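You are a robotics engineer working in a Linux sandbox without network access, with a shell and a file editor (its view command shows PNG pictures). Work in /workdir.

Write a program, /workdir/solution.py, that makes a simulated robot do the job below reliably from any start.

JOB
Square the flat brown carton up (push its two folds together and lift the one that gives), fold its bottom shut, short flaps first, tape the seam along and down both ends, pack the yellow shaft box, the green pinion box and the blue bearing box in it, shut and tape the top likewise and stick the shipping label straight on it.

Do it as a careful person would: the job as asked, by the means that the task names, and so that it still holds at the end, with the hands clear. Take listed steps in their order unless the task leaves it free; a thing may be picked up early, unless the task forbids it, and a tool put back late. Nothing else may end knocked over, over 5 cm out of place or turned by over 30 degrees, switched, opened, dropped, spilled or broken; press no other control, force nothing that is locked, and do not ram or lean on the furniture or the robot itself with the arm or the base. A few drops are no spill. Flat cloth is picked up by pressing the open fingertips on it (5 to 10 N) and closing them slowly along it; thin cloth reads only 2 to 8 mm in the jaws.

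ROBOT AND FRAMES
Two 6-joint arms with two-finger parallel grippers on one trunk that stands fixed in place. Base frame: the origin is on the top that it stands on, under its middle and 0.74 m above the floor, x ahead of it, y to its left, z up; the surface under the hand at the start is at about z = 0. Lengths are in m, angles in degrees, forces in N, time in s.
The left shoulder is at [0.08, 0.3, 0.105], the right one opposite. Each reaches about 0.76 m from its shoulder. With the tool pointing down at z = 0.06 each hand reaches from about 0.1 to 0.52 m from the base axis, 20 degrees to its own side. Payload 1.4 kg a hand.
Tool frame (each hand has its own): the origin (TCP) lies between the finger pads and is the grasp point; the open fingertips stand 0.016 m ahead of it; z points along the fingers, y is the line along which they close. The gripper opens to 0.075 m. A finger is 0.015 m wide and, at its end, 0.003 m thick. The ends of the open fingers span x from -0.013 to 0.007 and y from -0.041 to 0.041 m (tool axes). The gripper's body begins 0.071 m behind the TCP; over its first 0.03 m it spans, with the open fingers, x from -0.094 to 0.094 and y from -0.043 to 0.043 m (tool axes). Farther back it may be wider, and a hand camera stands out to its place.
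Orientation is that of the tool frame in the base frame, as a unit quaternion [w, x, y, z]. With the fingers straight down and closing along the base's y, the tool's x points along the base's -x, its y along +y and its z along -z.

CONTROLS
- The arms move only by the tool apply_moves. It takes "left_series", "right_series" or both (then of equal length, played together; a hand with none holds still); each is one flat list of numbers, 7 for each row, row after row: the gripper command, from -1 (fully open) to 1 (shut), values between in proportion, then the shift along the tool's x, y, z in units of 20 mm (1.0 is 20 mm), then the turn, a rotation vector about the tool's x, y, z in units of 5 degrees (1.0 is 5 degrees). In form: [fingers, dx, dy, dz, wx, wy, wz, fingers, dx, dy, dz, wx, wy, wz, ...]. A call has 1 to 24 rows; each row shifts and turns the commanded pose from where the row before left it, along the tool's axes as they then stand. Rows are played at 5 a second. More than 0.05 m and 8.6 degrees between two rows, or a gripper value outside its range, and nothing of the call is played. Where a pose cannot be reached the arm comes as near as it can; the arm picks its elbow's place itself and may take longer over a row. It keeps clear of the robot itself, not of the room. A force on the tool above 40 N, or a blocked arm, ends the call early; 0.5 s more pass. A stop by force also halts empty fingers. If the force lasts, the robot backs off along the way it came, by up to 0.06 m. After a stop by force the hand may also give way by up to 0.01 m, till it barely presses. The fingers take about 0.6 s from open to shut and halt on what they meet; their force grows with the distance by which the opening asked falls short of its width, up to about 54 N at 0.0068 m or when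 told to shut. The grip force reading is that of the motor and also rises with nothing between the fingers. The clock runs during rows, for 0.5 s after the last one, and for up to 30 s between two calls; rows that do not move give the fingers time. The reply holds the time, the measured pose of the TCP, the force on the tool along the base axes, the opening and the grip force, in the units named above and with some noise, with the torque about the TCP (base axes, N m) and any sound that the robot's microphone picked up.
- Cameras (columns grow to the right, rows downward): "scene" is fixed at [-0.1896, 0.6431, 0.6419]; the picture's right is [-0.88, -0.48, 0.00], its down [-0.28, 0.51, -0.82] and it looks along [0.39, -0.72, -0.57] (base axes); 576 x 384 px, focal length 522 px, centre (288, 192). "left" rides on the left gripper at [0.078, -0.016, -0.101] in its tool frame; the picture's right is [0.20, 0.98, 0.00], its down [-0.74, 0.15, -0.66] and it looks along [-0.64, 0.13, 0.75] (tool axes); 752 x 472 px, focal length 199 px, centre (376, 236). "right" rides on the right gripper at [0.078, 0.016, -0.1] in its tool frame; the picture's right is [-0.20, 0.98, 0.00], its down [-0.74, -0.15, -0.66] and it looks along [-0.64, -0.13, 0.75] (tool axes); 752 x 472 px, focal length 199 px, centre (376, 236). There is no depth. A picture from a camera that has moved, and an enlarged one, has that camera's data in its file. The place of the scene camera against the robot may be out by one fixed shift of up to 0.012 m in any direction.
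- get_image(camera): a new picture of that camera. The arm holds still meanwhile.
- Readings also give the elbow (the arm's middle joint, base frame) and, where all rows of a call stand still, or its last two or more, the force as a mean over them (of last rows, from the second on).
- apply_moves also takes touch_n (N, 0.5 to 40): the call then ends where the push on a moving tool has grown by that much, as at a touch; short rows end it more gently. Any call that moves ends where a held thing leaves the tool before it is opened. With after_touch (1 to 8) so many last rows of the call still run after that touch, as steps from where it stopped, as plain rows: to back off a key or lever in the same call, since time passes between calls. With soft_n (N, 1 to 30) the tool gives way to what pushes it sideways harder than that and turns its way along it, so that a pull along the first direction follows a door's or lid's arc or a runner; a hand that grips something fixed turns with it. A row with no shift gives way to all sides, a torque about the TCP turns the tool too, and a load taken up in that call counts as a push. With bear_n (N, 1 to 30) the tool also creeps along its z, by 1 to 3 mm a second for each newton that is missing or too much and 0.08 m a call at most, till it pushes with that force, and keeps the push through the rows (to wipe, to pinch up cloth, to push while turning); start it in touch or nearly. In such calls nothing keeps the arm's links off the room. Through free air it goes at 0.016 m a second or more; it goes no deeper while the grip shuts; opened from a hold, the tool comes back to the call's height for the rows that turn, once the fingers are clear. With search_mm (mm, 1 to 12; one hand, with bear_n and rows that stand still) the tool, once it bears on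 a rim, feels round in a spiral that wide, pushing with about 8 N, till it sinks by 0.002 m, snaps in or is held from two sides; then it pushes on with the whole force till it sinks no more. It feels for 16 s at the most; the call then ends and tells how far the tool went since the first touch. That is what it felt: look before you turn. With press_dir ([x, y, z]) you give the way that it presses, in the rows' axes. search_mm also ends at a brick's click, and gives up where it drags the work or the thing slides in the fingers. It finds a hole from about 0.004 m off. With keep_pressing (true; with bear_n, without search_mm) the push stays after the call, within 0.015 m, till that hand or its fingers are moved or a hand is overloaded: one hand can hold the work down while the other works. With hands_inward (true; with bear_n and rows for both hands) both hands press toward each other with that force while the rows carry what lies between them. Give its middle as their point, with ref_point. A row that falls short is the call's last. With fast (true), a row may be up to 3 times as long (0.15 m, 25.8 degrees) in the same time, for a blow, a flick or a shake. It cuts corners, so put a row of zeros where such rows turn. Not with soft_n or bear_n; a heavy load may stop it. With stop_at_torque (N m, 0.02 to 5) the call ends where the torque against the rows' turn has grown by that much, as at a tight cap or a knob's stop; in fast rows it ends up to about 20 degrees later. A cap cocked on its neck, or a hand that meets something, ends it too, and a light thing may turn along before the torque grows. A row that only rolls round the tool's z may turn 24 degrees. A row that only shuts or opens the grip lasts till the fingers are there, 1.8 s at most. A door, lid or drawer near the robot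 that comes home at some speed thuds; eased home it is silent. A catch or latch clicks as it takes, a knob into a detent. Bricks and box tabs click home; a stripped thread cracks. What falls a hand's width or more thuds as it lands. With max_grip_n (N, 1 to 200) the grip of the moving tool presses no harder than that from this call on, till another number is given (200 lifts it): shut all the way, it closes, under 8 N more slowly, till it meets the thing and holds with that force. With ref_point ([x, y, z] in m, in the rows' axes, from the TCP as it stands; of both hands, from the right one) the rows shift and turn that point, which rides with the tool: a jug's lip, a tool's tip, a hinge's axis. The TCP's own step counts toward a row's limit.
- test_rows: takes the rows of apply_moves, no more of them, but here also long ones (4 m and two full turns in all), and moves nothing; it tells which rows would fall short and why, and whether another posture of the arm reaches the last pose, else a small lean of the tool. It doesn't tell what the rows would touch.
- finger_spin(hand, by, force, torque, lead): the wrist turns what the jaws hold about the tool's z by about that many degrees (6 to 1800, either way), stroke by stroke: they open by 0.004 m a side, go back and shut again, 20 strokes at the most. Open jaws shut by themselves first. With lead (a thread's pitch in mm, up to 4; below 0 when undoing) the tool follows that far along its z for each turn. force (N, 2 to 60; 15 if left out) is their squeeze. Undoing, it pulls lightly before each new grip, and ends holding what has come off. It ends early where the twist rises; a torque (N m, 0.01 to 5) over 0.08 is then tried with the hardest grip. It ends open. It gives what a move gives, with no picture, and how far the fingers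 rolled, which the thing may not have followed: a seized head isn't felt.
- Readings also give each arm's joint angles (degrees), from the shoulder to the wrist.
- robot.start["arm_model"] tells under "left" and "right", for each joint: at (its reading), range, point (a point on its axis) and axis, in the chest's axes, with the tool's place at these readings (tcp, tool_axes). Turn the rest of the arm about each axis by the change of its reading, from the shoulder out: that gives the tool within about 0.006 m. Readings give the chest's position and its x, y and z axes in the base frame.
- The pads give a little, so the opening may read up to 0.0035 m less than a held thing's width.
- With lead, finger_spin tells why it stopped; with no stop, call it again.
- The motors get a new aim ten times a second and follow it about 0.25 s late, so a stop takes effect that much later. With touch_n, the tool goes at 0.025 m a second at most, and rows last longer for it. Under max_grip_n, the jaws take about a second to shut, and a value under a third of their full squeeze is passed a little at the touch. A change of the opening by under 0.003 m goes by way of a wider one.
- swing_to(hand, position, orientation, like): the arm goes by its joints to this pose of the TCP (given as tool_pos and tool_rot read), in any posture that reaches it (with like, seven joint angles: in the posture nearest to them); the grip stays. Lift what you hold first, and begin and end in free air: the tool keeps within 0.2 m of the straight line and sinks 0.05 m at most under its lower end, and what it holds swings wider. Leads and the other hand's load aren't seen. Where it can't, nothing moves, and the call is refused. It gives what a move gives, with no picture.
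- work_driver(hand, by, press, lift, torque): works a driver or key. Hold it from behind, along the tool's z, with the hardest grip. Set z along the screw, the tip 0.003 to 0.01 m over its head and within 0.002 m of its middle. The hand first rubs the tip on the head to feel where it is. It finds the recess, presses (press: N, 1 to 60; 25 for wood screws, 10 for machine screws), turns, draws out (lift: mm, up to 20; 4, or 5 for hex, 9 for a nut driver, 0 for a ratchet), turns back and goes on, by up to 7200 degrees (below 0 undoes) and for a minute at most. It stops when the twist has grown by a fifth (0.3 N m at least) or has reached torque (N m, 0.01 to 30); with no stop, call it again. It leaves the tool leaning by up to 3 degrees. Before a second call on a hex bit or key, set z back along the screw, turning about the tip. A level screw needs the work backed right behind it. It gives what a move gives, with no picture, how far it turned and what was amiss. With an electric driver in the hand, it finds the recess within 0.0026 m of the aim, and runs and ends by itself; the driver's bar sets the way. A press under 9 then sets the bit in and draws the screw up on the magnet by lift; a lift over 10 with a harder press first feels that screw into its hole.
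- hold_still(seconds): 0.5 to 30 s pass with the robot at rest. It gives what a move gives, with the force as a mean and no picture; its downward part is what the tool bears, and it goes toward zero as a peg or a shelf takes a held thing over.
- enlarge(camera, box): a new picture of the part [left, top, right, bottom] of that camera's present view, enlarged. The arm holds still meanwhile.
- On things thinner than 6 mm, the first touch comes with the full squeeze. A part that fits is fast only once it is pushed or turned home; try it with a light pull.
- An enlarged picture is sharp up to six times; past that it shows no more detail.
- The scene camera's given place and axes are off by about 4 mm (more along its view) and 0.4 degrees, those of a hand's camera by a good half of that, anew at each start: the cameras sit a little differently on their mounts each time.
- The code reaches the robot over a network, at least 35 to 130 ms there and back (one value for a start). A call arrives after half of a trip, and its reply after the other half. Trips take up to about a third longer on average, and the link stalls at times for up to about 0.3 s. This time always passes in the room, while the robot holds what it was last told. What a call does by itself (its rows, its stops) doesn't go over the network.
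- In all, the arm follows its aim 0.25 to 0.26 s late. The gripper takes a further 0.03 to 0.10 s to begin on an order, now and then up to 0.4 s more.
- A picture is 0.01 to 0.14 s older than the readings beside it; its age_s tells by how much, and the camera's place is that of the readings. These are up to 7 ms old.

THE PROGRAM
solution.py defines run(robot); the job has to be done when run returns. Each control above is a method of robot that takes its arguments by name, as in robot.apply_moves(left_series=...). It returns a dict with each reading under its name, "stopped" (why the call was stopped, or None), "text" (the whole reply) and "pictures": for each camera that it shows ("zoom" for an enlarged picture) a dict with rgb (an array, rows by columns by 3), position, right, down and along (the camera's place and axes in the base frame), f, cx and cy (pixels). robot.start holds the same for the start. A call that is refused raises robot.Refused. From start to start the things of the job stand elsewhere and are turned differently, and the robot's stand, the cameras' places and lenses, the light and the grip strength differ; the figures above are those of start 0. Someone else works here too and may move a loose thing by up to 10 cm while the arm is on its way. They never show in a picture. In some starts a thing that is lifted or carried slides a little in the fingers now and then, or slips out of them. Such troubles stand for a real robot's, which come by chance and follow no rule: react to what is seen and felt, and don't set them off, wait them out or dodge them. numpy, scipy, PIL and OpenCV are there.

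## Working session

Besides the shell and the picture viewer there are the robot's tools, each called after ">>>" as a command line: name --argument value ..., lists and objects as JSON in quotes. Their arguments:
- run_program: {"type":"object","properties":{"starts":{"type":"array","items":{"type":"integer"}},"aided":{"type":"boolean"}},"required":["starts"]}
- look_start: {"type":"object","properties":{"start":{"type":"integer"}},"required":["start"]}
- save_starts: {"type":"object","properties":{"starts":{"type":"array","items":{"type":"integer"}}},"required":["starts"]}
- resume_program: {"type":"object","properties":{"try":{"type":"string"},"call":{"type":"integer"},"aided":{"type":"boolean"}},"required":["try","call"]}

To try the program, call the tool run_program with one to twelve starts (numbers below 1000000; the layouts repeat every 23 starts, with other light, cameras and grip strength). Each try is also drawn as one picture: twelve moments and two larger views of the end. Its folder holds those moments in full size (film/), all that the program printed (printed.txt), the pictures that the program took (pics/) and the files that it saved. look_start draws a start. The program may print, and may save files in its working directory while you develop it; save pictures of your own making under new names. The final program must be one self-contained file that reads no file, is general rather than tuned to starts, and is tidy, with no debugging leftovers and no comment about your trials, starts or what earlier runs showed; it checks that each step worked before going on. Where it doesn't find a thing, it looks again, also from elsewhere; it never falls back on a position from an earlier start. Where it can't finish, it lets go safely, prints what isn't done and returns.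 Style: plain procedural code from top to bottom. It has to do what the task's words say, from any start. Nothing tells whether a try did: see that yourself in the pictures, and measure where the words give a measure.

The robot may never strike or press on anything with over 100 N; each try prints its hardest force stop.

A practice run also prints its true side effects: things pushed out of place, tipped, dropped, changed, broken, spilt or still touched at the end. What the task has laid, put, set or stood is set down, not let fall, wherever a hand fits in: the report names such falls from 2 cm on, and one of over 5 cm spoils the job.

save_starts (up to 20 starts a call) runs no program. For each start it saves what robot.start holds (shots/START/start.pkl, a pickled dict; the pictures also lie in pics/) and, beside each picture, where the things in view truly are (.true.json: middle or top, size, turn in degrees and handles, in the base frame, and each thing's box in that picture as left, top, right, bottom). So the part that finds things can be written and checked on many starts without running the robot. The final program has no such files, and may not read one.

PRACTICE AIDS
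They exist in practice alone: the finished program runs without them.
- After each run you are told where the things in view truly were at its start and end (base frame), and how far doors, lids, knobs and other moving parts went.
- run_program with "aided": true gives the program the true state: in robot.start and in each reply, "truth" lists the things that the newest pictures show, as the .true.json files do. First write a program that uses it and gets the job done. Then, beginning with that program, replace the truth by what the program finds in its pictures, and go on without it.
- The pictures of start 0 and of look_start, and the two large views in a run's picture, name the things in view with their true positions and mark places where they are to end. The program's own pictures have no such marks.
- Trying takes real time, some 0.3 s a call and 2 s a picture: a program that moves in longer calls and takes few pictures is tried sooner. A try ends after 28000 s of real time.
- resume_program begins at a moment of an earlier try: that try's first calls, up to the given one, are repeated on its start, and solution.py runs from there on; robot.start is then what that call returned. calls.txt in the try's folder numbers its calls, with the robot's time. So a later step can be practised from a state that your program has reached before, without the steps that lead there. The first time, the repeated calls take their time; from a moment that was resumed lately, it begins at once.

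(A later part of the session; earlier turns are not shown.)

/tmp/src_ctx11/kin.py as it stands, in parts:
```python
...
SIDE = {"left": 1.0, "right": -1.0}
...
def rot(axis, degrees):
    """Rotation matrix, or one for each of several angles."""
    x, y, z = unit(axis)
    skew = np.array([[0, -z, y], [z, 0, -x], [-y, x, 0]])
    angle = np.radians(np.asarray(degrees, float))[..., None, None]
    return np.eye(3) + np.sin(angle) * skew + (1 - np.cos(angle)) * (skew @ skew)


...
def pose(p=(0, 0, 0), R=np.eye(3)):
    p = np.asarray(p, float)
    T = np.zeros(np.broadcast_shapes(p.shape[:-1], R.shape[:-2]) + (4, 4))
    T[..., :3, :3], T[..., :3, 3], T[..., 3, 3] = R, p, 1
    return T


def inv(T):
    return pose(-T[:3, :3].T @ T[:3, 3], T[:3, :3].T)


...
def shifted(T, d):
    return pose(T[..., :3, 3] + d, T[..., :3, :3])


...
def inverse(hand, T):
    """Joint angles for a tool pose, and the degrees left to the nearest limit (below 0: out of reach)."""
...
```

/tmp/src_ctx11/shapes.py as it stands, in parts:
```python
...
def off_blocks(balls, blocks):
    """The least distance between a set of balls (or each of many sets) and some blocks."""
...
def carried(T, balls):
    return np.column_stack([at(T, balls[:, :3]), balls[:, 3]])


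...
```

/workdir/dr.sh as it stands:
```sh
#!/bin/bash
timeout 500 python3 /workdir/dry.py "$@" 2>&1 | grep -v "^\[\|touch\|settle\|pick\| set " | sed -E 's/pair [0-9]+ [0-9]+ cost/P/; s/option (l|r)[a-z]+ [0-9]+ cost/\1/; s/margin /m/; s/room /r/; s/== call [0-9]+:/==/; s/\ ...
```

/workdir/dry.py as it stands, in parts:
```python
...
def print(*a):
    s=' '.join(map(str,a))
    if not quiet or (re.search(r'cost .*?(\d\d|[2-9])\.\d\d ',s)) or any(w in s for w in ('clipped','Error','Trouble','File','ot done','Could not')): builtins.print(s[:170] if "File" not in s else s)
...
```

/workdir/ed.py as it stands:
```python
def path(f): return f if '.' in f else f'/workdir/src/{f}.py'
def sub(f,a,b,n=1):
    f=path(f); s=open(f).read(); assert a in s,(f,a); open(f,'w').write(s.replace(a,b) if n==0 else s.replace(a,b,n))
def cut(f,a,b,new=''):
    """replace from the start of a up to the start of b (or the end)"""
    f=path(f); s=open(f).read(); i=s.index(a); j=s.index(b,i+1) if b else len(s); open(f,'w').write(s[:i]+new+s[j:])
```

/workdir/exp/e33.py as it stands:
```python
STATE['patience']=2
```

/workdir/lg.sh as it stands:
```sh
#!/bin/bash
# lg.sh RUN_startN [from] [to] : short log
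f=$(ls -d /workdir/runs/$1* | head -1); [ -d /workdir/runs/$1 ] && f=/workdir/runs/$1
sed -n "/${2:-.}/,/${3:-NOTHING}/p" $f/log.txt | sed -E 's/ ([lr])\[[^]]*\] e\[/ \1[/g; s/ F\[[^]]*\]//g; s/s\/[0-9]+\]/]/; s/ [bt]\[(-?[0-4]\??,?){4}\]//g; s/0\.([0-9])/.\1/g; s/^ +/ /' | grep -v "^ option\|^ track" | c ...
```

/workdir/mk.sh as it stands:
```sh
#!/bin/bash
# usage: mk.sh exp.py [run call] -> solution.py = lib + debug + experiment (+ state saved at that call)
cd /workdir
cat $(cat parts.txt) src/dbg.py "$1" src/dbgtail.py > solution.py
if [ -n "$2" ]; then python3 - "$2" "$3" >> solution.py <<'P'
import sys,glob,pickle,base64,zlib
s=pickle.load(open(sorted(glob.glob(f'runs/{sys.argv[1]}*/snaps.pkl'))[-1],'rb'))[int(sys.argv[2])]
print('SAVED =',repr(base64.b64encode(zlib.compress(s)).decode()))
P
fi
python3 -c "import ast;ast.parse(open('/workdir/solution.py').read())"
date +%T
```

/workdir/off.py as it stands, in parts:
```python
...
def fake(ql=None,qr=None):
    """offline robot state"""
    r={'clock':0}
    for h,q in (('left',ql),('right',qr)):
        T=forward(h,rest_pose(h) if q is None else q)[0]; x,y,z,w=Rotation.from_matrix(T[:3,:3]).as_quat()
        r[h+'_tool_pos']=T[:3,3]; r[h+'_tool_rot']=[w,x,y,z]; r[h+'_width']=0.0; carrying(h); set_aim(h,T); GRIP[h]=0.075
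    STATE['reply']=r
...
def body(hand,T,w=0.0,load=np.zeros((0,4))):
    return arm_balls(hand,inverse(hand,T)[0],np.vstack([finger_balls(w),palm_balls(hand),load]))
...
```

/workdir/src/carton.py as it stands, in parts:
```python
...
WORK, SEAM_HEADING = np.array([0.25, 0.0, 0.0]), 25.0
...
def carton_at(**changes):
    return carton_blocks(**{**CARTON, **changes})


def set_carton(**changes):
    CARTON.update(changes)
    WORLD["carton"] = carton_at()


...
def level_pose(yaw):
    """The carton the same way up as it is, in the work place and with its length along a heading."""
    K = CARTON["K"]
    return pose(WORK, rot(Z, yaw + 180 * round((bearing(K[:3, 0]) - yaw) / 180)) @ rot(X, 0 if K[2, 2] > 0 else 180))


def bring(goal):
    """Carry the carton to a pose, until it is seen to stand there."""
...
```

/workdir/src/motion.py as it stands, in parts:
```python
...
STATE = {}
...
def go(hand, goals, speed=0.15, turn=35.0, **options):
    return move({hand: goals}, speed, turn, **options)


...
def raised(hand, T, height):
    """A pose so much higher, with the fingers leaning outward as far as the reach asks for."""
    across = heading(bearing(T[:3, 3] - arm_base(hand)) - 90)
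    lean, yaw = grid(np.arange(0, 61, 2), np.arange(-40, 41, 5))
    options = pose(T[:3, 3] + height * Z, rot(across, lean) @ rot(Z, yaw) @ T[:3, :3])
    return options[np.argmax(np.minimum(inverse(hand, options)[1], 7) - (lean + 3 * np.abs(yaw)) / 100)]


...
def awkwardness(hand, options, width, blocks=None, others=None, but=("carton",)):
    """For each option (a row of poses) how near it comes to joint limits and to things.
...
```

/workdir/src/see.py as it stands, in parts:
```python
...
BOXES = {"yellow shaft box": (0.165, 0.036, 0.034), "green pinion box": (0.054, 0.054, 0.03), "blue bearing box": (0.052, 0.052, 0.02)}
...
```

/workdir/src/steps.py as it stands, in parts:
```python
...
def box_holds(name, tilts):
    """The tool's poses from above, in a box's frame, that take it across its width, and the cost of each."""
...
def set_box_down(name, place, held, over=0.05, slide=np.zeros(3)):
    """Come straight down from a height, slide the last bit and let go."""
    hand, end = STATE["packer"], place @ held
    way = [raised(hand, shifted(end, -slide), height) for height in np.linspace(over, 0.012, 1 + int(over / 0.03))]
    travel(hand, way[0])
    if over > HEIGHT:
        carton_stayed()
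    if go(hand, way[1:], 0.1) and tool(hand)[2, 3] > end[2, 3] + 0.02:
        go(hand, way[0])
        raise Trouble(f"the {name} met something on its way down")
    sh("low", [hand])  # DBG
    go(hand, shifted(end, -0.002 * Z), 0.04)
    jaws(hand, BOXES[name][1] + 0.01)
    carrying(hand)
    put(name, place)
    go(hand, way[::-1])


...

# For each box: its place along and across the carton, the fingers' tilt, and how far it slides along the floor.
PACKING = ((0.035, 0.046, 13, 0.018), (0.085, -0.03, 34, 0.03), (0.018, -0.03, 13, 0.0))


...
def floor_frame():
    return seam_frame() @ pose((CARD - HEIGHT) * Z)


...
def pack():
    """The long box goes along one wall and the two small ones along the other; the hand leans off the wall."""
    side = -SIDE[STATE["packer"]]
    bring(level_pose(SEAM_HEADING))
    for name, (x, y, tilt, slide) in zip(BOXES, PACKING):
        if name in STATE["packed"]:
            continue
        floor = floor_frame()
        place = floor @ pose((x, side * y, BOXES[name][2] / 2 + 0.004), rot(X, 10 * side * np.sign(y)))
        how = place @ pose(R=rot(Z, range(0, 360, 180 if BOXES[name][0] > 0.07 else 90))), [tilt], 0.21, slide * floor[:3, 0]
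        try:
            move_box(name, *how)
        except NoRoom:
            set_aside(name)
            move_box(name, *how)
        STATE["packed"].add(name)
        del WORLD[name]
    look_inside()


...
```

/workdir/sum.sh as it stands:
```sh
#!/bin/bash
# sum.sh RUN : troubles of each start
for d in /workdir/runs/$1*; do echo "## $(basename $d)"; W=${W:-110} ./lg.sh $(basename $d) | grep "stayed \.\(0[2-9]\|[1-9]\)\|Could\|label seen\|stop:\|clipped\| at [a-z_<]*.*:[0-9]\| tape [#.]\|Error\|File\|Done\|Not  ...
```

```bash
cd /workdir; cat > /tmp/pk.py <<'E'
exec(open('/workdir/off.py').read())
fake()
def ev(hand,name,x,y,tilt,slide,lean=10,sy=0.0,hd=25,verbose=False):
    set_carton(K=pose(WORK+0.053*Z,rot(Z,hd)),corner=90,bottom=[90]*4,top=[0]*4)
    floor=floor_frame()
    place = floor @ pose((x, y, BOXES[name][2] / 2 + 0.004), rot(X, lean * np.sign(y)))
    places=place @ pose(R=rot(Z, range(0, 360, 180 if BOXES[name][0] > 0.07 else 90)))
    holds,cost=box_holds(name,[tilt])
    ends=(places[:,None]@holds).reshape(-1,4,4); hs=np.tile(holds,(len(places),1,1))
    c=awkwardness(hand,ends[:,None],BOXES[name][1],[carton_at()])
    k=c.argmin(); end=ends[k]; held=hs[k]
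    sl=slide*floor[:3,0]+sy*floor[:3,1]
    way=[raised(hand, shifted(end, -sl), h) for h in np.linspace(0.21, 0.012, 8)]+[end]
    out=[];out2=[]
    for T in way:
        B=body(hand,T,BOXES[name][1]+0.01)
        out.append(off_blocks(B[8:-3],carton_at()[:4]+carton_at()[8:])*1000)
        L,W,H=BOXES[name]; pts=np.array([[a*L/2,b*W/2,c_*H/2,0] for a in (-1,1) for b in (-1,1) for c_ in (-1,1)])
        out2.append(off_blocks(np.vstack([carried(T@inv(held),pts),B[:8]]),carton_at()[:4]+carton_at()[8:])*1000)
    print(hand[0],name[:5],(x,y,tilt,slide,lean,sy,hd),'c%.1f'%c[k],'m%d'%inverse(hand,end)[1],'arm',np.round(out).astype(int),'box',np.round(out2).astype(int))
if __name__=='__main__':
  N=list(BOXES)
  for hand in ('right','left'):
    for n,(x,y,t,s) in zip(N,PACKING): ev(hand,n,x,y,t,s)
  for lean in (10,14):
    for sy in (0.01,0.02): ev('left',N[0],0.035,0.046,13,0.018,lean,sy)
  for lean in (10,14,17):
    for y in (-0.03,-0.022):
      for t in (25,34,42): ev('left',N[1],0.085,y,t,0.03,lean)
E
python3 /tmp/pk.py
```

```text
r yello (0.035, 0.046, 13, 0.018, 10, 0.0, 25) c0.3 m42 arm [69 40 14  7  4  3  3  3  3] box [32 18 10 10 10 10 10 10  2]
r green (0.085, -0.03, 34, 0.03, 10, 0.0, 25) c0.5 m59 arm [64 38 17 13  9  9  9  9 -4] box [45 25 17 17 17 17 17 17  8]
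r blue  (0.018, -0.03, 13, 0.0, 10, 0.0, 25) c0.4 m33 arm [60 37 18 16 12  9  9  9  9] box [42 25 19 19 19 19 19 19 19]
l yello (0.035, 0.046, 13, 0.018, 10, 0.0, 25) c0.8 m20 arm [51 26  7 -1 -5  1  3  3  3] box [39 20 11 10 10 10 10 10  2]
l green (0.085, -0.03, 34, 0.03, 10, 0.0, 25) c1.5 m39 arm [69 40 17 13  9  9  9  2 -4] box [47 26 17 17 17 17 17 17  8]
l blue  (0.018, -0.03, 13, 0.0, 10, 0.0, 25) c0.9 m38 arm [73 45 21 16 12 10  9  9  1] box [49 28 19 19 19 19 19 19 19]
l yello (0.035, 0.046, 13, 0.018, 10, 0.01, 25) c0.8 m20 arm [54 31 16  7  5  7  8 -2  3] box [43 22 19 19 20 20 20 20  2]
l yello (0.035, 0.046, 13, 0.018, 10, 0.02, 25) c0.8 m20 arm [58 37 24 17 13  7  8 -9  3] box [43 21 19 20 20 20 20 20  2]
l yello (0.035, 0.046, 13, 0.018, 14, 0.01, 25) c2.8 m9 arm [ 53  30  15   5   2  -1  -8 -17  -8] box [44 22 18 19 19 19 20 20  2]
l yello (0.035, 0.046, 13, 0.018, 14, 0.02, 25) c2.8 m9 arm [ 57  37  23  15  12  -1  -8 -19  -8] box [44 22 18 19 19 19 20 20  2]
l green (0.085, -0.03, 25, 0.03, 10, 0.0, 25) c1.3 m43 arm [70 42 18 14  9  9  9  9 -8] box [47 26 17 17 17 17 17 17  8]
l green (0.085, -0.03, 34, 0.03, 10, 0.0, 25) c1.5 m39 arm [69 40 17 13  9  9  9  2 -4] box [47 26 17 17 17 17 17 17  8]
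l green (0.085, -0.03, 42, 0.03, 10, 0.0, 25) c4.1 m36 arm [ 67  39  17  11   8   8   8  -9 -13] box [47 26 17 17 17 17 17 17  8]
l green (0.085, -0.022, 25, 0.03, 10, 0.0, 25) c1.3 m43 arm [73 46 26 22 17 10 10 10 -8] box [48 32 25 25 25 25 25 25  8]
l green (0.085, -0.022, 34, 0.03, 10, 0.0, 25) c0.8 m39 arm [72 43 25 20 17 17 17  7 -4] box [48 32 25 25 25 25 25 25  8]
l green (0.085, -0.022, 42, 0.03, 10, 0.0, 25) c1.8 m36 arm [69 42 22 11 11 11 11 -3 -5] box [48 32 25 25 25 25 25 25  8]
l green (0.085, -0.03, 25, 0.03, 14, 0.0, 25) c1.3 m43 arm [71 42 21 16 14 10 10 10 -8] box [48 27 18 18 18 18 18 18  8]
l green (0.085, -0.03, 34, 0.03, 14, 0.0, 25) c0.5 m39 arm [69 41 20 16 13 13 13 12 -4] box [48 27 18 18 18 18 18 18  8]
l green (0.085, -0.03, 42, 0.03, 14, 0.0, 25) c1.1 m36 arm [68 39 19 11 11 11 11  1 -1] box [48 27 17 17 17 17 17 17  8]
l green (0.085, -0.022, 25, 0.03, 14, 0.0, 25) c1.3 m43 arm [73 46 28 24 15 10 10 10 -8] box [48 33 26 26 26 26 26 26  8]
l green (0.085, -0.022, 34, 0.03, 14, 0.0, 25) c0.5 m40 arm [72 45 27 21 17 17 17 17 -4] box [48 33 26 26 26 26 26 26  8]
l green (0.085, -0.022, 42, 0.03, 14, 0.0, 25) c0.5 m36 arm [71 44 22 11 11 11 11  8  7] box [48 33 25 25 25 25 25 25  8]
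l green (0.085, -0.03, 25, 0.03, 17, 0.0, 25) c1.3 m43 arm [71 44 23 18 13 10 10 10 -8] box [47 28 19 18 18 18 18 18  8]
l green (0.085, -0.03, 34, 0.03, 17, 0.0, 25) c0.5 m39 arm [70 43 22 18 17 17 17 17 -4] box [47 28 18 18 18 18 18 18  8]
l green (0.085, -0.03, 42, 0.03, 17, 0.0, 25) c0.4 m36 arm [68 41 21 11 11 11 11 10  8] box [47 28 18 18 18 18 18 18  8]
l green (0.085, -0.022, 25, 0.03, 17, 0.0, 25) c1.3 m43 arm [74 48 30 26 13 10 10 10 -8] box [47 34 27 26 26 26 26 26  8]
l green (0.085, -0.022, 34, 0.03, 17, 0.0, 25) c0.5 m40 arm [72 47 29 21 17 17 17 17 -4] box [48 34 26 26 26 26 26 26  8]
l green (0.085, -0.022, 42, 0.03, 17, 0.0, 25) c0.2 m36 arm [70 46 22 11 11 11 11 11 11] box [48 34 26 26 26 26 26 26  8]
```

```bash
cd /workdir; python3 - <<'E'
s=open('/tmp/pk.py').read().split("if __name__")[0]
s=s.replace("sl=slide*floor[:3,0]+sy*floor[:3,1]","sl=lambda h: slide*floor[:3,0]+np.sign(y)*min(sy,(h-0.012)/6)*floor[:3,1]").replace("shifted(end, -sl), h","shifted(end, -sl(h)), h")
exec(s)
N=list(BOXES)
for hand in ('right','left'):
  for sy in (0,0.01):
    for n,(x,y,t,s),lean in zip(N,PACKING,(10,13,13)): ev(hand,n,x,y,t,s,lean,sy)
E
```

```text
r yello (0.035, 0.046, 13, 0.018, 10, 0, 25) c0.3 m42 arm [69 40 14  7  4  3  3  3  3] box [32 18 10 10 10 10 10 10  2]
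r green (0.085, -0.03, 34, 0.03, 13, 0, 25) c0.5 m57 arm [66 40 19 15 12 12 12 12 -4] box [46 26 17 17 17 17 17 17  8]
r blue  (0.018, -0.03, 13, 0.0, 13, 0, 25) c0.5 m31 arm [61 38 20 17 16  9  9  9  7] box [42 26 20 20 20 20 20 20 20]
r yello (0.035, 0.046, 13, 0.018, 10, 0.01, 25) c0.3 m42 arm [72 44 23 17 14 10  8  3  3] box [38 21 20 20 20 20 15 10  2]
r green (0.085, -0.03, 34, 0.03, 13, 0.01, 25) c0.5 m57 arm [70 46 28 18 17 17 17 12 -4] box [49 34 27 27 27 27 22 17  8]
r blue  (0.018, -0.03, 13, 0.0, 13, 0.01, 25) c0.5 m31 arm [65 44 29 27 20  9  9  9  7] box [50 35 30 30 30 29 25 20 20]
l yello (0.035, 0.046, 13, 0.018, 10, 0, 25) c0.8 m20 arm [51 26  7 -1 -5  1  3  3  3] box [39 20 11 10 10 10 10 10  2]
l green (0.085, -0.03, 34, 0.03, 13, 0, 25) c0.6 m39 arm [70 40 19 15 12 12 12  9 -4] box [47 26 17 17 17 17 17 17  8]
l blue  (0.018, -0.03, 13, 0.0, 13, 0, 25) c0.4 m38 arm [74 45 22 18 16  9  9  9  9] box [49 29 20 20 20 20 20 20 20]
l yello (0.035, 0.046, 13, 0.018, 10, 0.01, 25) c0.8 m20 arm [54 31 16  7  5  7  8  3  3] box [43 22 19 19 20 20 15 10  2]
l green (0.085, -0.03, 34, 0.03, 13, 0.01, 25) c0.6 m39 arm [72 46 28 21 17 17 17  9 -4] box [48 34 27 27 27 27 22 17  8]
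l blue  (0.018, -0.03, 13, 0.0, 13, 0.01, 25) c0.4 m38 arm [76 50 31 28 26  9  9  9  9] box [55 36 30 30 30 29 25 20 20]
```

```bash
cd /workdir; python3 - <<'E'
exec(open('ed.py').read())
sub('steps','''    """Come straight down from a height, slide the last bit and let go."""
    hand, end = STATE["packer"], place @ held
    way = [raised(hand, shifted(end, -slide), height) for height in np.linspace(over, 0.012, 1 + int(over / 0.03))]
''','''    """Come down from a height, at last along the box's own lean, slide a bit and let go."""
    hand, end, lean = STATE["packer"], place @ held, place[:3, 2] * (1, 1, 0)
    way = [raised(hand, shifted(end, min(height - 0.012, 0.05) * lean - slide), height) for height in np.linspace(over, 0.012, 1 + int(over / 0.03))]
''')
sub('steps','''# For each box: its place along and across the carton, the fingers' tilt, and how far it slides along the floor.
PACKING = ((0.035, 0.046, 13, 0.018), (0.085, -0.03, 34, 0.03), (0.018, -0.03, 13, 0.0))
''','''# For each box: its place along and across the carton, its lean, the fingers' tilt, and how far it slides along the floor.
PACKING = ((0.035, 0.046, 10, 13, 0.018), (0.085, -0.03, -13, 34, 0.03), (0.018, -0.03, -13, 13, 0.0))
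''')
sub('steps','''    side = -SIDE[STATE["packer"]]
    bring(level_pose(SEAM_HEADING))
    for name, (x, y, tilt, slide) in''','''    bring(level_pose(SEAM_HEADING))
    for name, (x, y, lean, tilt, slide) in''')
sub('steps','''pose((x, side * y, BOXES[name][2] / 2 + 0.004), rot(X, 10 * side * np.sign(y)))''','''pose((x, y, BOXES[name][2] / 2 + abs(lean) / 2500), rot(X, lean))''')
E
./dr.sh 2; ./dr.sh 5
```

```text
== calibrated|== find the things| P .14 .83 r0.370| hand over [.34 .04] 120 1.88|== make room| P -.02 .03 r0.086| track right [230 230 230 216 204 190 192 178 180 180 180 180] [.1 .1 .1 .1 .1 .2 .2 .3 .3 .2 .2 .1]| edge 16.4| edge 11.4| edge 10.4| track right [166 166 180 180 180 180] [.3 .3 .2 .2 .1 .1]|== square the carton up| P .68 .75 r0.248|== stand it bottom up| P .44 .57 r0.030|== flaps| P 1.20 .55 r0.169| P .18 .25 r0.034|== flaps|== fold the bottom shut| r 1.03 m40 r0.003| r .41 m31 r0.027|== tape laid| l .49 m24 r0.022| r .29 m13 r0.043| tape ..........................................................................................|== tape the bottom| P 1.18 .68 r0.185| P .48 1.31 r0.188|== stand it upright| l .57 m19 r0.057|== pack the boxes| P 3.45 .34 r0.024| r .17 m32 r0.027|== flaps| P .19 .15 r0.030|== flaps|== fold the top shut| r 1.02 m52 r0.003| r .33 m28 r0.026|== tape laid| l .30 m19 r0.032| r .12 m21 r0.048| tape ..........................................................................................|== tape the top| P .82 .69 r0.167| r .13 m23 r0.067| r .98 m16 r0.024| pinch -30 33 -1 .74| l .06 m43 r0.027| l .05 m47 r0.027| l .06 m43 r0.027| l .35 m28 r0.061|== stick the label on| P .56 .43 r0.240| hand over [ .28 -.06] -150 1.21| P .14 .83 r0.370|== put things back|Done.|== end|2 clock 860 calls 415 cpu 21|
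== calibrated|== find the things|== make room| P -.11 .04 r0.185| track left [231 231 231 217 201 185 171 169 169 169 169 169] [.1 .1 .1 .2 .3 .3 .3 .3 .3 .2 .2 .1]| edge 15.4| edge 11.2| track left [155 155 169 169 169 169] [.3 .3 .2 .2 .1 .1]|== square the carton up| P .80 .79 r0.248|== stand it bottom up| P .44 .57 r0.030|== flaps| P 1.26 .55 r0.169| P .14 .25 r0.034|== flaps|== fold the bottom shut| r 1.03 m40 r0.003| r .41 m31 r0.027|== tape laid| l .53 m19 r0.020| r .29 m13 r0.044| tape ..........................................................................................|== tape the bottom| P .97 .46 r0.182| P 1.02 .77 r0.182|== stand it upright| r .57 m19 r0.043|== pack the boxes| P 3.45 .34 r0.024| r .17 m32 r0.027|== flaps| P .22 .12 r0.036|== flaps|== fold the top shut| r 1.02 m52 r0.003| r .33 m28 r0.026|== tape laid| l .30 m19 r0.032| r .12 m21 r0.049| tape ..........................................................................................|== tape the top| l .25 m31 r0.060| l 1.08 m14 r0.020| pinch -30 33 1 .76| r .07 m34 r0.027| r .08 m32 r0.027| r .06 m37 r0.027| r .50 m22 r0.063|== stick the label on|== put things back|Done.|== end|5 clock 686 calls 331 cpu 15|
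```

```bash
cd /workdir; ./mk.sh exp/e33.py; cp -r src /tmp/src_ctx12
```

```text
09:00:47
```

>>> run_program --starts '[46,48,58,27,28,39]' --aided true

```text
start 46: the program ran to its end; ended at 1369 s after 817 calls; force stops 1, the hardest at 40 N; side effects: spares gun is still touched; picture: runs/071_start46/film.png
truly, at the start (base frame, m): yellow shaft box middle [0.245, 0.159, 0.017], turned -124.0 degrees; flat brown carton inside top [0.078, -0.059, 0.089], turned -94.0 degrees; green pinion box middle [0.118, 0.117, 0.015], turned 154.0 degrees; blue bearing box middle [0.033, 0.128, 0.01], turned 166.0 degrees; shipping label middle [0.223, -0.472, 0.075], turned -99.0 degrees; label feeder middle [0.256, -0.477, 0.038], turned -99.0 degrees; red tape gun middle [0.067, -0.528, 0.029], turned 86.0 degrees; flat brown carton right top flap middle [0.196, -0.274, 0.005], turned to -0.0 degrees (shut 90.0, open 0.0); flat brown carton back top flap middle [0.203, -0.239, 0.012], turned to 0.0 degrees (shut 90.0, open 0.0); flat brown carton right wall middle [0.107, -0.267, 0.005], turned to 2.0 degrees (shut 90.0, open 0.0); flat brown carton back wall middle [0.109, -0.232, 0.012], turned to 178.0 degrees (shut 90.0, open 0.0); flat brown carton back bottom flap middle [0.016, -0.225, 0.012], turned to 0.0 degrees (shut 90.0, open 0.0); leaflet middle [0.387, -0.154, 0.133], turned -94.0 degrees; flat brown carton left top flap middle [0.215, -0.035, 0.009], turned to 0.0 degrees (shut 90.0, open 0.0); flat brown carton front top flap middle [0.216, -0.07, 0.002], turned to 0.0 degrees (shut 90.0, open 0.0); flat brown carton left wall middle [0.125, -0.028, 0.009], turned to 2.0 degrees (shut 90.0, open 0.0)
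truly, at the end (base frame, m): flat brown carton middle [0.147, 0.223, 0.053], turned 72.0 degrees; shipping label middle [0.178, 0.209, 0.105], turned -14.0 degrees; flat brown carton right top flap middle [0.253, 0.271, 0.099], turned to 89.9 degrees (shut 90.0, open 0.0); flat brown carton back top flap middle [0.27, 0.182, 0.103], turned to 89.9 degrees (shut 90.0, open 0.0); flat brown carton front top flap middle [0.188, 0.21, 0.103], turned to 90.2 degrees (shut 90.0, open 0.0); flat brown carton left top flap middle [0.204, 0.121, 0.099], turned to 89.9 degrees (shut 90.0, open 0.0); flat brown carton right wall middle [0.267, 0.311, 0.052], turned to 90.2 degrees (shut 90.0, open 0.0); leaflet middle [0.383, -0.15, 0.133], turned -95.0 degrees; flat brown carton back wall middle [0.311, 0.168, 0.052], turned to 89.8 degrees (shut 90.0, open 0.0); flat brown carton left wall middle [0.191, 0.08, 0.052], turned to 90.2 degrees (shut 90.0, open 0.0); label feeder middle [0.256, -0.477, 0.038], turned -99.0 degrees
truly, parts that move: flat brown carton right top flap turns from 90 (shut) to 0 (open) degrees: -0 at the start, -0 to 126.5 on the way, 89.9 at the end; flat brown carton back top flap turns from 90 (shut) to 0 (open) degrees: 0 at the start, -1.1 to 90.3 on the way, 89.9 at the end; flat brown carton right wall turns from 90 (shut) to 0 (open) degrees: 2 at the start, 2 to 94.4 on the way, 90.2 at the end; flat brown carton back wall turns from 90 (shut) to 0 (open) degrees: 178 at the start, 45 to 178 on the way, 89.8 at the end; flat brown carton back bottom flap turns from 90 (shut) to 0 (open) degrees: 0 at the start, -1.5 to 90.3 on the way, 90 at the end; flat brown carton left top flap turns from 90 (shut) to 0 (open) degrees: 0 at the start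, 0 to 150.5 on the way, 89.9 at the end; flat brown carton front top flap turns from 90 (shut) to 0 (open) degrees: 0 at the start, -1.4 to 90.3 on the way, 90.2 at the end; flat brown carton left wall turns from 90 (shut) to 0 (open) degrees: 2 at the start, 2 to 135 on the way, 90.2 at the end

start 48: the program ran to its end; ended at 1254 s after 767 calls; force stops 0; side effects: none; picture: runs/071_start48/film.png
truly, at the start (base frame, m): flat brown carton middle [0.156, -0.065, 0.002], turned -111.0 degrees; yellow shaft box middle [0.253, 0.248, 0.017], turned -156.0 degrees; flat brown carton inside top [0.114, -0.049, 0.089], turned -111.0 degrees; green pinion box middle [0.158, 0.142, 0.015], turned 144.0 degrees; blue bearing box middle [0.04, 0.132, 0.01], turned -79.0 degrees; shipping label middle [0.323, -0.422, 0.075], turned -115.0 degrees; label feeder middle [0.353, -0.436, 0.038], turned -115.0 degrees; red tape gun middle [0.159, -0.549, 0.029], turned 83.0 degrees; flat brown carton back top flap middle [0.183, -0.257, 0.012], turned to 0.0 degrees (shut 90.0, open 0.0); leaflet middle [0.419, -0.103, 0.133], turned -104.0 degrees; flat brown carton back wall middle [0.095, -0.223, 0.012], turned to 178.0 degrees (shut 90.0, open 0.0); flat brown carton front top flap middle [0.243, -0.098, 0.002], turned to 0.0 degrees (shut 90.0, open 0.0); flat brown carton left top flap middle [0.252, -0.064, 0.009], turned to 0.0 degrees (shut 90.0, open 0.0); flat brown carton left wall middle [0.168, -0.032, 0.009], turned to 2.0 degrees (shut 90.0, open 0.0); flat brown carton back bottom flap middle [0.008, -0.19, 0.012], turned to 0.0 degrees (shut 90.0, open 0.0); flat brown carton left bottom flap middle [0.084, 0.0, 0.009],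 turned to 0.0 degrees (shut 90.0, open 0.0)
truly, at the end (base frame, m): flat brown carton middle [0.136, 0.22, 0.052], turned 74.0 degrees; shipping label middle [0.169, 0.202, 0.105], turned -14.0 degrees; flat brown carton right top flap middle [0.241, 0.271, 0.099], turned to 89.9 degrees (shut 90.0, open 0.0); flat brown carton back top flap middle [0.261, 0.183, 0.103], turned to 90.0 degrees (shut 90.0, open 0.0); flat brown carton front top flap middle [0.177, 0.208, 0.103], turned to 90.1 degrees (shut 90.0, open 0.0); flat brown carton right wall middle [0.253, 0.312, 0.052], turned to 90.0 degrees (shut 90.0, open 0.0); flat brown carton left top flap middle [0.197, 0.12, 0.099], turned to 89.9 degrees (shut 90.0, open 0.0); flat brown carton back wall middle [0.303, 0.171, 0.052], turned to 90.0 degrees (shut 90.0, open 0.0); leaflet middle [0.419, -0.099, 0.133], turned -105.0 degrees; label feeder middle [0.353, -0.436, 0.038], turned -115.0 degrees; flat brown carton left wall middle [0.185, 0.078, 0.052], turned to 90.0 degrees (shut 90.0, open 0.0)
truly, parts that move: flat brown carton back top flap turns from 90 (shut) to 0 (open) degrees: 0 at the start, 0 to 90.3 on the way, 90 at the end; flat brown carton back wall turns from 90 (shut) to 0 (open) degrees: 178 at the start, 45 to 178 on the way, 90 at the end; flat brown carton front top flap turns from 90 (shut) to 0 (open) degrees: 0 at the start, -1.3 to 90.3 on the way, 90.1 at the end; flat brown carton left top flap turns from 90 (shut) to 0 (open) degrees: 0 at the start, -0.4 to 149.4 on the way, 89.9 at the end; flat brown carton left wall turns from 90 (shut) to 0 (open) degrees: 2 at the start, 2 to 135 on the way, 90 at the end; flat brown carton back bottom flap turns from 90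 (shut) to 0 (open) degrees: 0 at the start, -1.5 to 90.3 on the way, 90 at the end; flat brown carton left bottom flap turns from 90 (shut) to 0 (open) degrees: 0 at the start, 0 to 152.3 on the way, 89.7 at the end; flat brown carton front bottom flap turns from 90 (shut) to 0 (open) degrees: 0 at the start, -1.5 to 90.3 on the way, 90 at the end

start 58: the program ran to its end; ended at 1033 s after 632 calls; force stops 0; side effects: none; picture: runs/071_start58/film.png
truly, at the start (base frame, m): flat brown carton middle [0.21, -0.161, 0.002], turned -107.0 degrees; yellow shaft box middle [0.287, 0.074, 0.017], turned 4.0 degrees; flat brown carton inside top [0.167, -0.148, 0.089], turned -107.0 degrees; green pinion box middle [0.115, 0.106, 0.015], turned -97.0 degrees; shipping label middle [0.309, -0.507, 0.075], turned -126.0 degrees; flat brown carton back top flap middle [0.251, -0.35, 0.012], turned to 0.0 degrees (shut 90.0, open 0.0); flat brown carton front top flap middle [0.299, -0.188, 0.002], turned to 0.0 degrees (shut 90.0, open 0.0); flat brown carton back wall middle [0.161, -0.324, 0.012], turned to 178.0 degrees (shut 90.0, open 0.0); flat brown carton left top flap middle [0.306, -0.153, 0.009], turned to 0.0 degrees (shut 90.0, open 0.0); leaflet middle [0.478, -0.202, 0.133], turned -87.0 degrees; flat brown carton left wall middle [0.22, -0.127, 0.009], turned to 2.0 degrees (shut 90.0, open 0.0); label feeder middle [0.336, -0.526, 0.038], turned -126.0 degrees; flat brown carton back bottom flap middle [0.071, -0.297, 0.012], turned to 0.0 degrees (shut 90.0, open 0.0); flat brown carton right bottom flap middle [0.065, -0.332, 0.005], turned to -0.0 degrees (shut 90.0, open 0.0); flat brown carton front bottom flap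 middle [0.12, -0.134, 0.002], turned to 0.0 degrees (shut 90.0, open 0.0); flat brown carton left bottom flap middle [0.133, -0.101, 0.009], turned to 0.0 degrees (shut 90.0, open 0.0)
truly, at the end (base frame, m): flat brown carton middle [0.136, 0.219, 0.053], turned 74.0 degrees; shipping label middle [0.17, 0.201, 0.105], turned -14.0 degrees; flat brown carton right top flap middle [0.242, 0.27, 0.099], turned to 89.9 degrees (shut 90.0, open 0.0); flat brown carton back top flap middle [0.262, 0.183, 0.103], turned to 90.0 degrees (shut 90.0, open 0.0); flat brown carton front top flap middle [0.178, 0.207, 0.103], turned to 90.1 degrees (shut 90.0, open 0.0); flat brown carton right wall middle [0.254, 0.312, 0.052], turned to 89.5 degrees (shut 90.0, open 0.0); flat brown carton left top flap middle [0.197, 0.119, 0.099], turned to 89.9 degrees (shut 90.0, open 0.0); flat brown carton back wall middle [0.303, 0.171, 0.052], turned to 90.5 degrees (shut 90.0, open 0.0); leaflet middle [0.467, -0.201, 0.133], turned -91.0 degrees; flat brown carton left wall middle [0.185, 0.078, 0.052], turned to 89.5 degrees (shut 90.0, open 0.0)
truly, parts that move: flat brown carton back top flap turns from 90 (shut) to 0 (open) degrees: 0 at the start, -0.6 to 90.3 on the way, 90 at the end; flat brown carton front top flap turns from 90 (shut) to 0 (open) degrees: 0 at the start, -1.4 to 90.3 on the way, 90.1 at the end; flat brown carton back wall turns from 90 (shut) to 0 (open) degrees: 178 at the start, 45 to 178 on the way, 90.5 at the end; flat brown carton left top flap turns from 90 (shut) to 0 (open) degrees: 0 at the start, 0 to 149.8 on the way, 89.9 at the end; flat brown carton left wall turns from 90 (shut) to 0 (open) degrees: 2 at the start, 2 to 135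 on the way, 89.5 at the end; flat brown carton back bottom flap turns from 90 (shut) to 0 (open) degrees: 0 at the start, -1.5 to 90.3 on the way, 90 at the end; flat brown carton right bottom flap turns from 90 (shut) to 0 (open) degrees: -0 at the start, -0 to 147.6 on the way, 89.8 at the end; flat brown carton front bottom flap turns from 90 (shut) to 0 (open) degrees: 0 at the start, -1.5 to 90.3 on the way, 90 at the end

start 27: the program ran to its end; ended at 1219 s after 706 calls; force stops 0; side effects: none; picture: runs/071_start27/film.png
truly, at the start (base frame, m): flat brown carton middle [0.184, 0.192, 0.002], turned 97.0 degrees; yellow shaft box middle [0.103, -0.1, 0.017], turned -80.0 degrees; flat brown carton inside top [0.229, 0.198, 0.089], turned 97.0 degrees; green pinion box middle [0.255, -0.172, 0.015], turned 33.0 degrees; blue bearing box middle [0.215, -0.051, 0.01], turned 134.0 degrees; shipping label middle [0.001, 0.66, 0.075], turned 103.0 degrees; flat brown carton front bottom flap middle [0.277, 0.204, 0.002], turned to 0.0 degrees (shut 90.0, open 0.0); flat brown carton back bottom flap middle [0.255, 0.372, 0.012], turned to 0.0 degrees (shut 90.0, open 0.0); flat brown carton left bottom flap middle [0.278, 0.169, 0.009], turned to 0.0 degrees (shut 90.0, open 0.0); flat brown carton back wall middle [0.162, 0.36, 0.012], turned to 178.0 degrees (shut 90.0, open 0.0); flat brown carton left wall middle [0.189, 0.157, 0.009], turned to 2.0 degrees (shut 90.0, open 0.0); flat brown carton front top flap middle [0.091, 0.18, 0.002], turned to 0.0 degrees (shut 90.0, open 0.0); flat brown carton back top flap middle [0.069, 0.348, 0.012], turned to 0.0 degrees (shut 90.0, open 0.0); flat brown carton left top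 flap middle [0.1, 0.145, 0.009], turned to 0.0 degrees (shut 90.0, open 0.0)
truly, at the end (base frame, m): flat brown carton middle [0.281, -0.079, 0.052], turned -158.0 degrees; shipping label middle [0.249, -0.046, 0.105], turned -68.0 degrees; flat brown carton back top flap middle [0.227, 0.04, 0.103], turned to 90.0 degrees (shut 90.0, open 0.0); flat brown carton left top flap middle [0.32, 0.028, 0.099], turned to 89.7 degrees (shut 90.0, open 0.0); flat brown carton front top flap middle [0.265, -0.039, 0.103], turned to 89.8 degrees (shut 90.0, open 0.0); flat brown carton back wall middle [0.211, 0.08, 0.052], turned to 92.2 degrees (shut 90.0, open 0.0); flat brown carton left wall middle [0.359, 0.046, 0.052], turned to 87.8 degrees (shut 90.0, open 0.0); flat brown carton right top flap middle [0.173, -0.027, 0.099], turned to 89.7 degrees (shut 90.0, open 0.0)
truly, parts that move: flat brown carton front bottom flap turns from 90 (shut) to 0 (open) degrees: 0 at the start, 0 to 90.3 on the way, 90 at the end; flat brown carton back bottom flap turns from 90 (shut) to 0 (open) degrees: 0 at the start, 0 to 90.3 on the way, 90 at the end; flat brown carton left bottom flap turns from 90 (shut) to 0 (open) degrees: 0 at the start, 0 to 148.4 on the way, 89.7 at the end; flat brown carton back wall turns from 90 (shut) to 0 (open) degrees: 178 at the start, 45 to 178 on the way, 92.2 at the end; flat brown carton left wall turns from 90 (shut) to 0 (open) degrees: 2 at the start, 2 to 135 on the way, 87.8 at the end; flat brown carton front top flap turns from 90 (shut) to 0 (open) degrees: 0 at the start, -1.7 to 90.3 on the way, 89.8 at the end; flat brown carton back top flap turns from 90 (shut) to 0 (open) degrees: 0 at the start, -2.2 to 90.3 on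 the way, 90 at the end; flat brown carton left top flap turns from 90 (shut) to 0 (open) degrees: 0 at the start, -1.2 to 127.9 on the way, 89.7 at the end

start 28: the program ran to its end; ended at 816 s after 489 calls; force stops 0; side effects: none; picture: runs/071_start28/film.png
truly, at the start (base frame, m): yellow shaft box middle [0.191, 0.015, 0.017], turned -5.0 degrees; flat brown carton inside top [0.359, 0.249, 0.089], turned 101.0 degrees; green pinion box middle [0.181, -0.083, 0.015], turned -57.0 degrees; blue bearing box middle [0.326, -0.017, 0.01], turned 109.0 degrees; shipping label middle [0.085, 0.606, 0.075], turned 89.0 degrees; flat brown carton front bottom flap middle [0.408, 0.258, 0.002], turned to 0.0 degrees (shut 90.0, open 0.0); flat brown carton left bottom flap middle [0.411, 0.223, 0.009], turned to 0.0 degrees (shut 90.0, open 0.0); flat brown carton left wall middle [0.322, 0.206, 0.009], turned to 2.0 degrees (shut 90.0, open 0.0); flat brown carton back bottom flap middle [0.374, 0.425, 0.012], turned to 0.0 degrees (shut 90.0, open 0.0); flat brown carton back wall middle [0.282, 0.407, 0.012], turned to 178.0 degrees (shut 90.0, open 0.0); flat brown carton front top flap middle [0.224, 0.222, 0.002], turned to 0.0 degrees (shut 90.0, open 0.0); flat brown carton left top flap middle [0.234, 0.188, 0.009], turned to 0.0 degrees (shut 90.0, open 0.0); flat brown carton back top flap middle [0.19, 0.388, 0.012], turned to 0.0 degrees (shut 90.0, open 0.0); red tape gun middle [0.264, 0.67, 0.029], turned -90.0 degrees
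truly, at the end (base frame, m): flat brown carton middle [0.277, -0.073, 0.052], turned -157.0 degrees; shipping label middle [0.254, -0.035, 0.105], turned -66.0 degrees; flat brown carton left top flap middle [0.313, 0.035, 0.099], turned to 89.9 degrees (shut 90.0, open 0.0); flat brown carton front top flap middle [0.26, -0.034, 0.103], turned to 90.2 degrees (shut 90.0, open 0.0); flat brown carton back top flap middle [0.221, 0.044, 0.103], turned to 90.0 degrees (shut 90.0, open 0.0); flat brown carton left wall middle [0.352, 0.054, 0.052], turned to 88.1 degrees (shut 90.0, open 0.0); flat brown carton back wall middle [0.204, 0.084, 0.052], turned to 91.9 degrees (shut 90.0, open 0.0); flat brown carton right top flap middle [0.168, -0.025, 0.099], turned to 89.9 degrees (shut 90.0, open 0.0)
truly, parts that move: flat brown carton front bottom flap turns from 90 (shut) to 0 (open) degrees: 0 at the start, 0 to 90.3 on the way, 90 at the end; flat brown carton left bottom flap turns from 90 (shut) to 0 (open) degrees: 0 at the start, 0 to 148.4 on the way, 89.7 at the end; flat brown carton left wall turns from 90 (shut) to 0 (open) degrees: 2 at the start, 2 to 135 on the way, 88.1 at the end; flat brown carton back bottom flap turns from 90 (shut) to 0 (open) degrees: 0 at the start, 0 to 90.3 on the way, 90 at the end; flat brown carton back wall turns from 90 (shut) to 0 (open) degrees: 178 at the start, 45 to 178 on the way, 91.9 at the end; flat brown carton front top flap turns from 90 (shut) to 0 (open) degrees: 0 at the start, 0 to 90.3 on the way, 90.2 at the end; flat brown carton left top flap turns from 90 (shut) to 0 (open) degrees: 0 at the start, 0 to 127.3 on the way, 89.9 at the end; flat brown carton back top flap turns from 90 (shut) to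 0 (open) degrees: 0 at the start, -1.5 to 90.3 on the way, 90 at the end

start 39: the program ran to its end; ended at 1015 s after 603 calls; force stops 0; side effects: none; picture: runs/071_start39/film.png
truly, at the start (base frame, m): flat brown carton middle [0.185, 0.155, 0.002], turned 90.0 degrees; yellow shaft box middle [0.186, -0.221, 0.017], turned -93.0 degrees; flat brown carton inside top [0.23, 0.155, 0.089], turned 90.0 degrees; green pinion box middle [0.11, -0.139, 0.015], turned 66.0 degrees; blue bearing box middle [0.257, -0.051, 0.01], turned 169.0 degrees; flat brown carton back bottom flap middle [0.279, 0.325, 0.012], turned to 0.0 degrees (shut 90.0, open 0.0); flat brown carton front bottom flap middle [0.279, 0.155, 0.002], turned to 0.0 degrees (shut 90.0, open 0.0); flat brown carton back wall middle [0.185, 0.325, 0.012], turned to 178.0 degrees (shut 90.0, open 0.0); flat brown carton left bottom flap middle [0.275, 0.12, 0.009], turned to 0.0 degrees (shut 90.0, open 0.0); flat brown carton left wall middle [0.185, 0.12, 0.009], turned to 2.0 degrees (shut 90.0, open 0.0); flat brown carton back top flap middle [0.091, 0.325, 0.012], turned to 0.0 degrees (shut 90.0, open 0.0); flat brown carton front top flap middle [0.091, 0.155, 0.002], turned to 0.0 degrees (shut 90.0, open 0.0); red tape gun middle [0.23, 0.636, 0.029], turned -82.0 degrees; flat brown carton left top flap middle [0.095, 0.12, 0.009], turned to 0.0 degrees (shut 90.0, open 0.0)
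truly, at the end (base frame, m): flat brown carton middle [0.284, -0.076, 0.052], turned -156.0 degrees; shipping label middle [0.255, -0.039, 0.105], turned -64.0 degrees; flat brown carton front top flap middle [0.266, -0.037, 0.103], turned to 90.1 degrees (shut 90.0, open 0.0); flat brown carton back top flap middle [0.232, 0.044, 0.103], turned to 90.0 degrees (shut 90.0, open 0.0); flat brown carton left top flap middle [0.321, 0.036, 0.099], turned to 89.8 degrees (shut 90.0, open 0.0); flat brown carton right top flap middle [0.178, -0.03, 0.099], turned to 89.8 degrees (shut 90.0, open 0.0); flat brown carton back wall middle [0.215, 0.083, 0.052], turned to 89.2 degrees (shut 90.0, open 0.0); flat brown carton left wall middle [0.36, 0.054, 0.052], turned to 90.8 degrees (shut 90.0, open 0.0)
truly, parts that move: flat brown carton back bottom flap turns from 90 (shut) to 0 (open) degrees: 0 at the start, 0 to 90.3 on the way, 90 at the end; flat brown carton front bottom flap turns from 90 (shut) to 0 (open) degrees: 0 at the start, 0 to 90 on the way, 90 at the end; flat brown carton back wall turns from 90 (shut) to 0 (open) degrees: 178 at the start, 45 to 178 on the way, 89.2 at the end; flat brown carton left bottom flap turns from 90 (shut) to 0 (open) degrees: 0 at the start, 0 to 143.2 on the way, 89.7 at the end; flat brown carton left wall turns from 90 (shut) to 0 (open) degrees: 2 at the start, 2 to 135 on the way, 90.8 at the end; flat brown carton back top flap turns from 90 (shut) to 0 (open) degrees: 0 at the start, -1.4 to 90.3 on the way, 90 at the end; flat brown carton front top flap turns from 90 (shut) to 0 (open) degrees: 0 at the start, -0.3 to 90.3 on the way, 90.1 at the end; flat brown carton left top flap turns from 90 (shut) to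 0 (open) degrees: 0 at the start, 0 to 125.8 on the way, 89.8 at the end
```

```bash
cd /workdir; C=1500 ./sum.sh 071
```

```text
## 071_start27
tape ##########....#+.#+;tape ######....#+;tape ######....#+.########;Could not tape the bottom: the tape does not cover the seam.;at tape_seam:2074;tape .#+.#+;tape #+;label seen [ 96. 118.] [ 74. 100.] .0 7410;Done.;

## 071_start28
tape #+.#+;3  stop: (left hand): the arm was blocked;tape #+;label seen [108. 110.] [ 77. 101.] -1.2 7694;Done.;

## 071_start39
tape #+;tape #+...........#..............................................#..#+;stayed .212 2328;Could not tape the top: the carton has been moved.;at tape_seam:2069 with_gun:2026 lay_tape:1990 hold_down:1980 carton_stayed:1299;tape #+;label seen [ 97. 110.] [ 78. 102.] -1.8 7900;Done.;

## 071_start46
TEXT 446 the right forearm leant on something, up to 5 N;TEXT 446 the right forearm leant on something, up to 6 N;TEXT 448 the right forearm leant on something, up to 5 N;TEXT 449 left hand out of reach, approached as far as the arm can: row 3 (row 3: the arm would meet the other;stop: out of reach, approached as far as the arm can: row 3 (row 3: the arm would meet the other arm; short b;TEXT 450 left hand out of reach, approached as far as the arm can: row 1 (row 1: the arm would meet the other;stop: out of reach, approached as far as the arm can: row 1 (row 1: the arm would meet the other arm; short b;TEXT 450 left hand out of reach, approached as far as the arm can: row 1 (row 1: the arm would meet the other;stop: out of reach, approached as far as the arm can: row 1 (row 1: the arm would meet the other arm; short b;TEXT 451 left hand out of reach, approached as far as the arm can: row 1 (row 1: the arm would meet the other;stop: out of reach, approached as far as the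 arm can: row 1 (row 1: the arm would meet the other arm; short b;TEXT 452 right hand out of reach, approached as far as the arm can: row 1 (row 1: the arm would meet the othe;stop: out of reach, approached as far as the arm can: row 1 (row 1: the arm would meet the other arm; short b;Could not tape the bottom: the roller has run off the seam.;at tape_seam:2069 with_gun:2026 lay_tape:2001 roll:1962;Could not tape the bottom: the roller has run off the seam.;at tape_seam:2069 with_gun:2026 lay_tape:2001 roll:19

## 071_start48
TEXT 116 left hand out of reach, approached as far as the arm can: row 3 (row 3: the arm would meet the robot;stop: out of reach, approached as far as the arm can: row 3 (row 3: the arm would meet the robot's body; shor;tape .#+;stop: (left hand): the held thing left the tool;3  stop: (right hand): the arm was blocked (hand on something outside);Could not tape the top: the roller has run off the seam.;at tape_seam:2069 with_gun:2026 lay_tape:1991 roll:1962;tape #####.##########.......................................................................###;tape #+;label seen [101. 118.] [ 74. 102.] .0 7543;Done.;

## 071_start58
tape .#+;tape #+;label seen [101. 118.] [103.  74.] .0 7749;Done.;
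```

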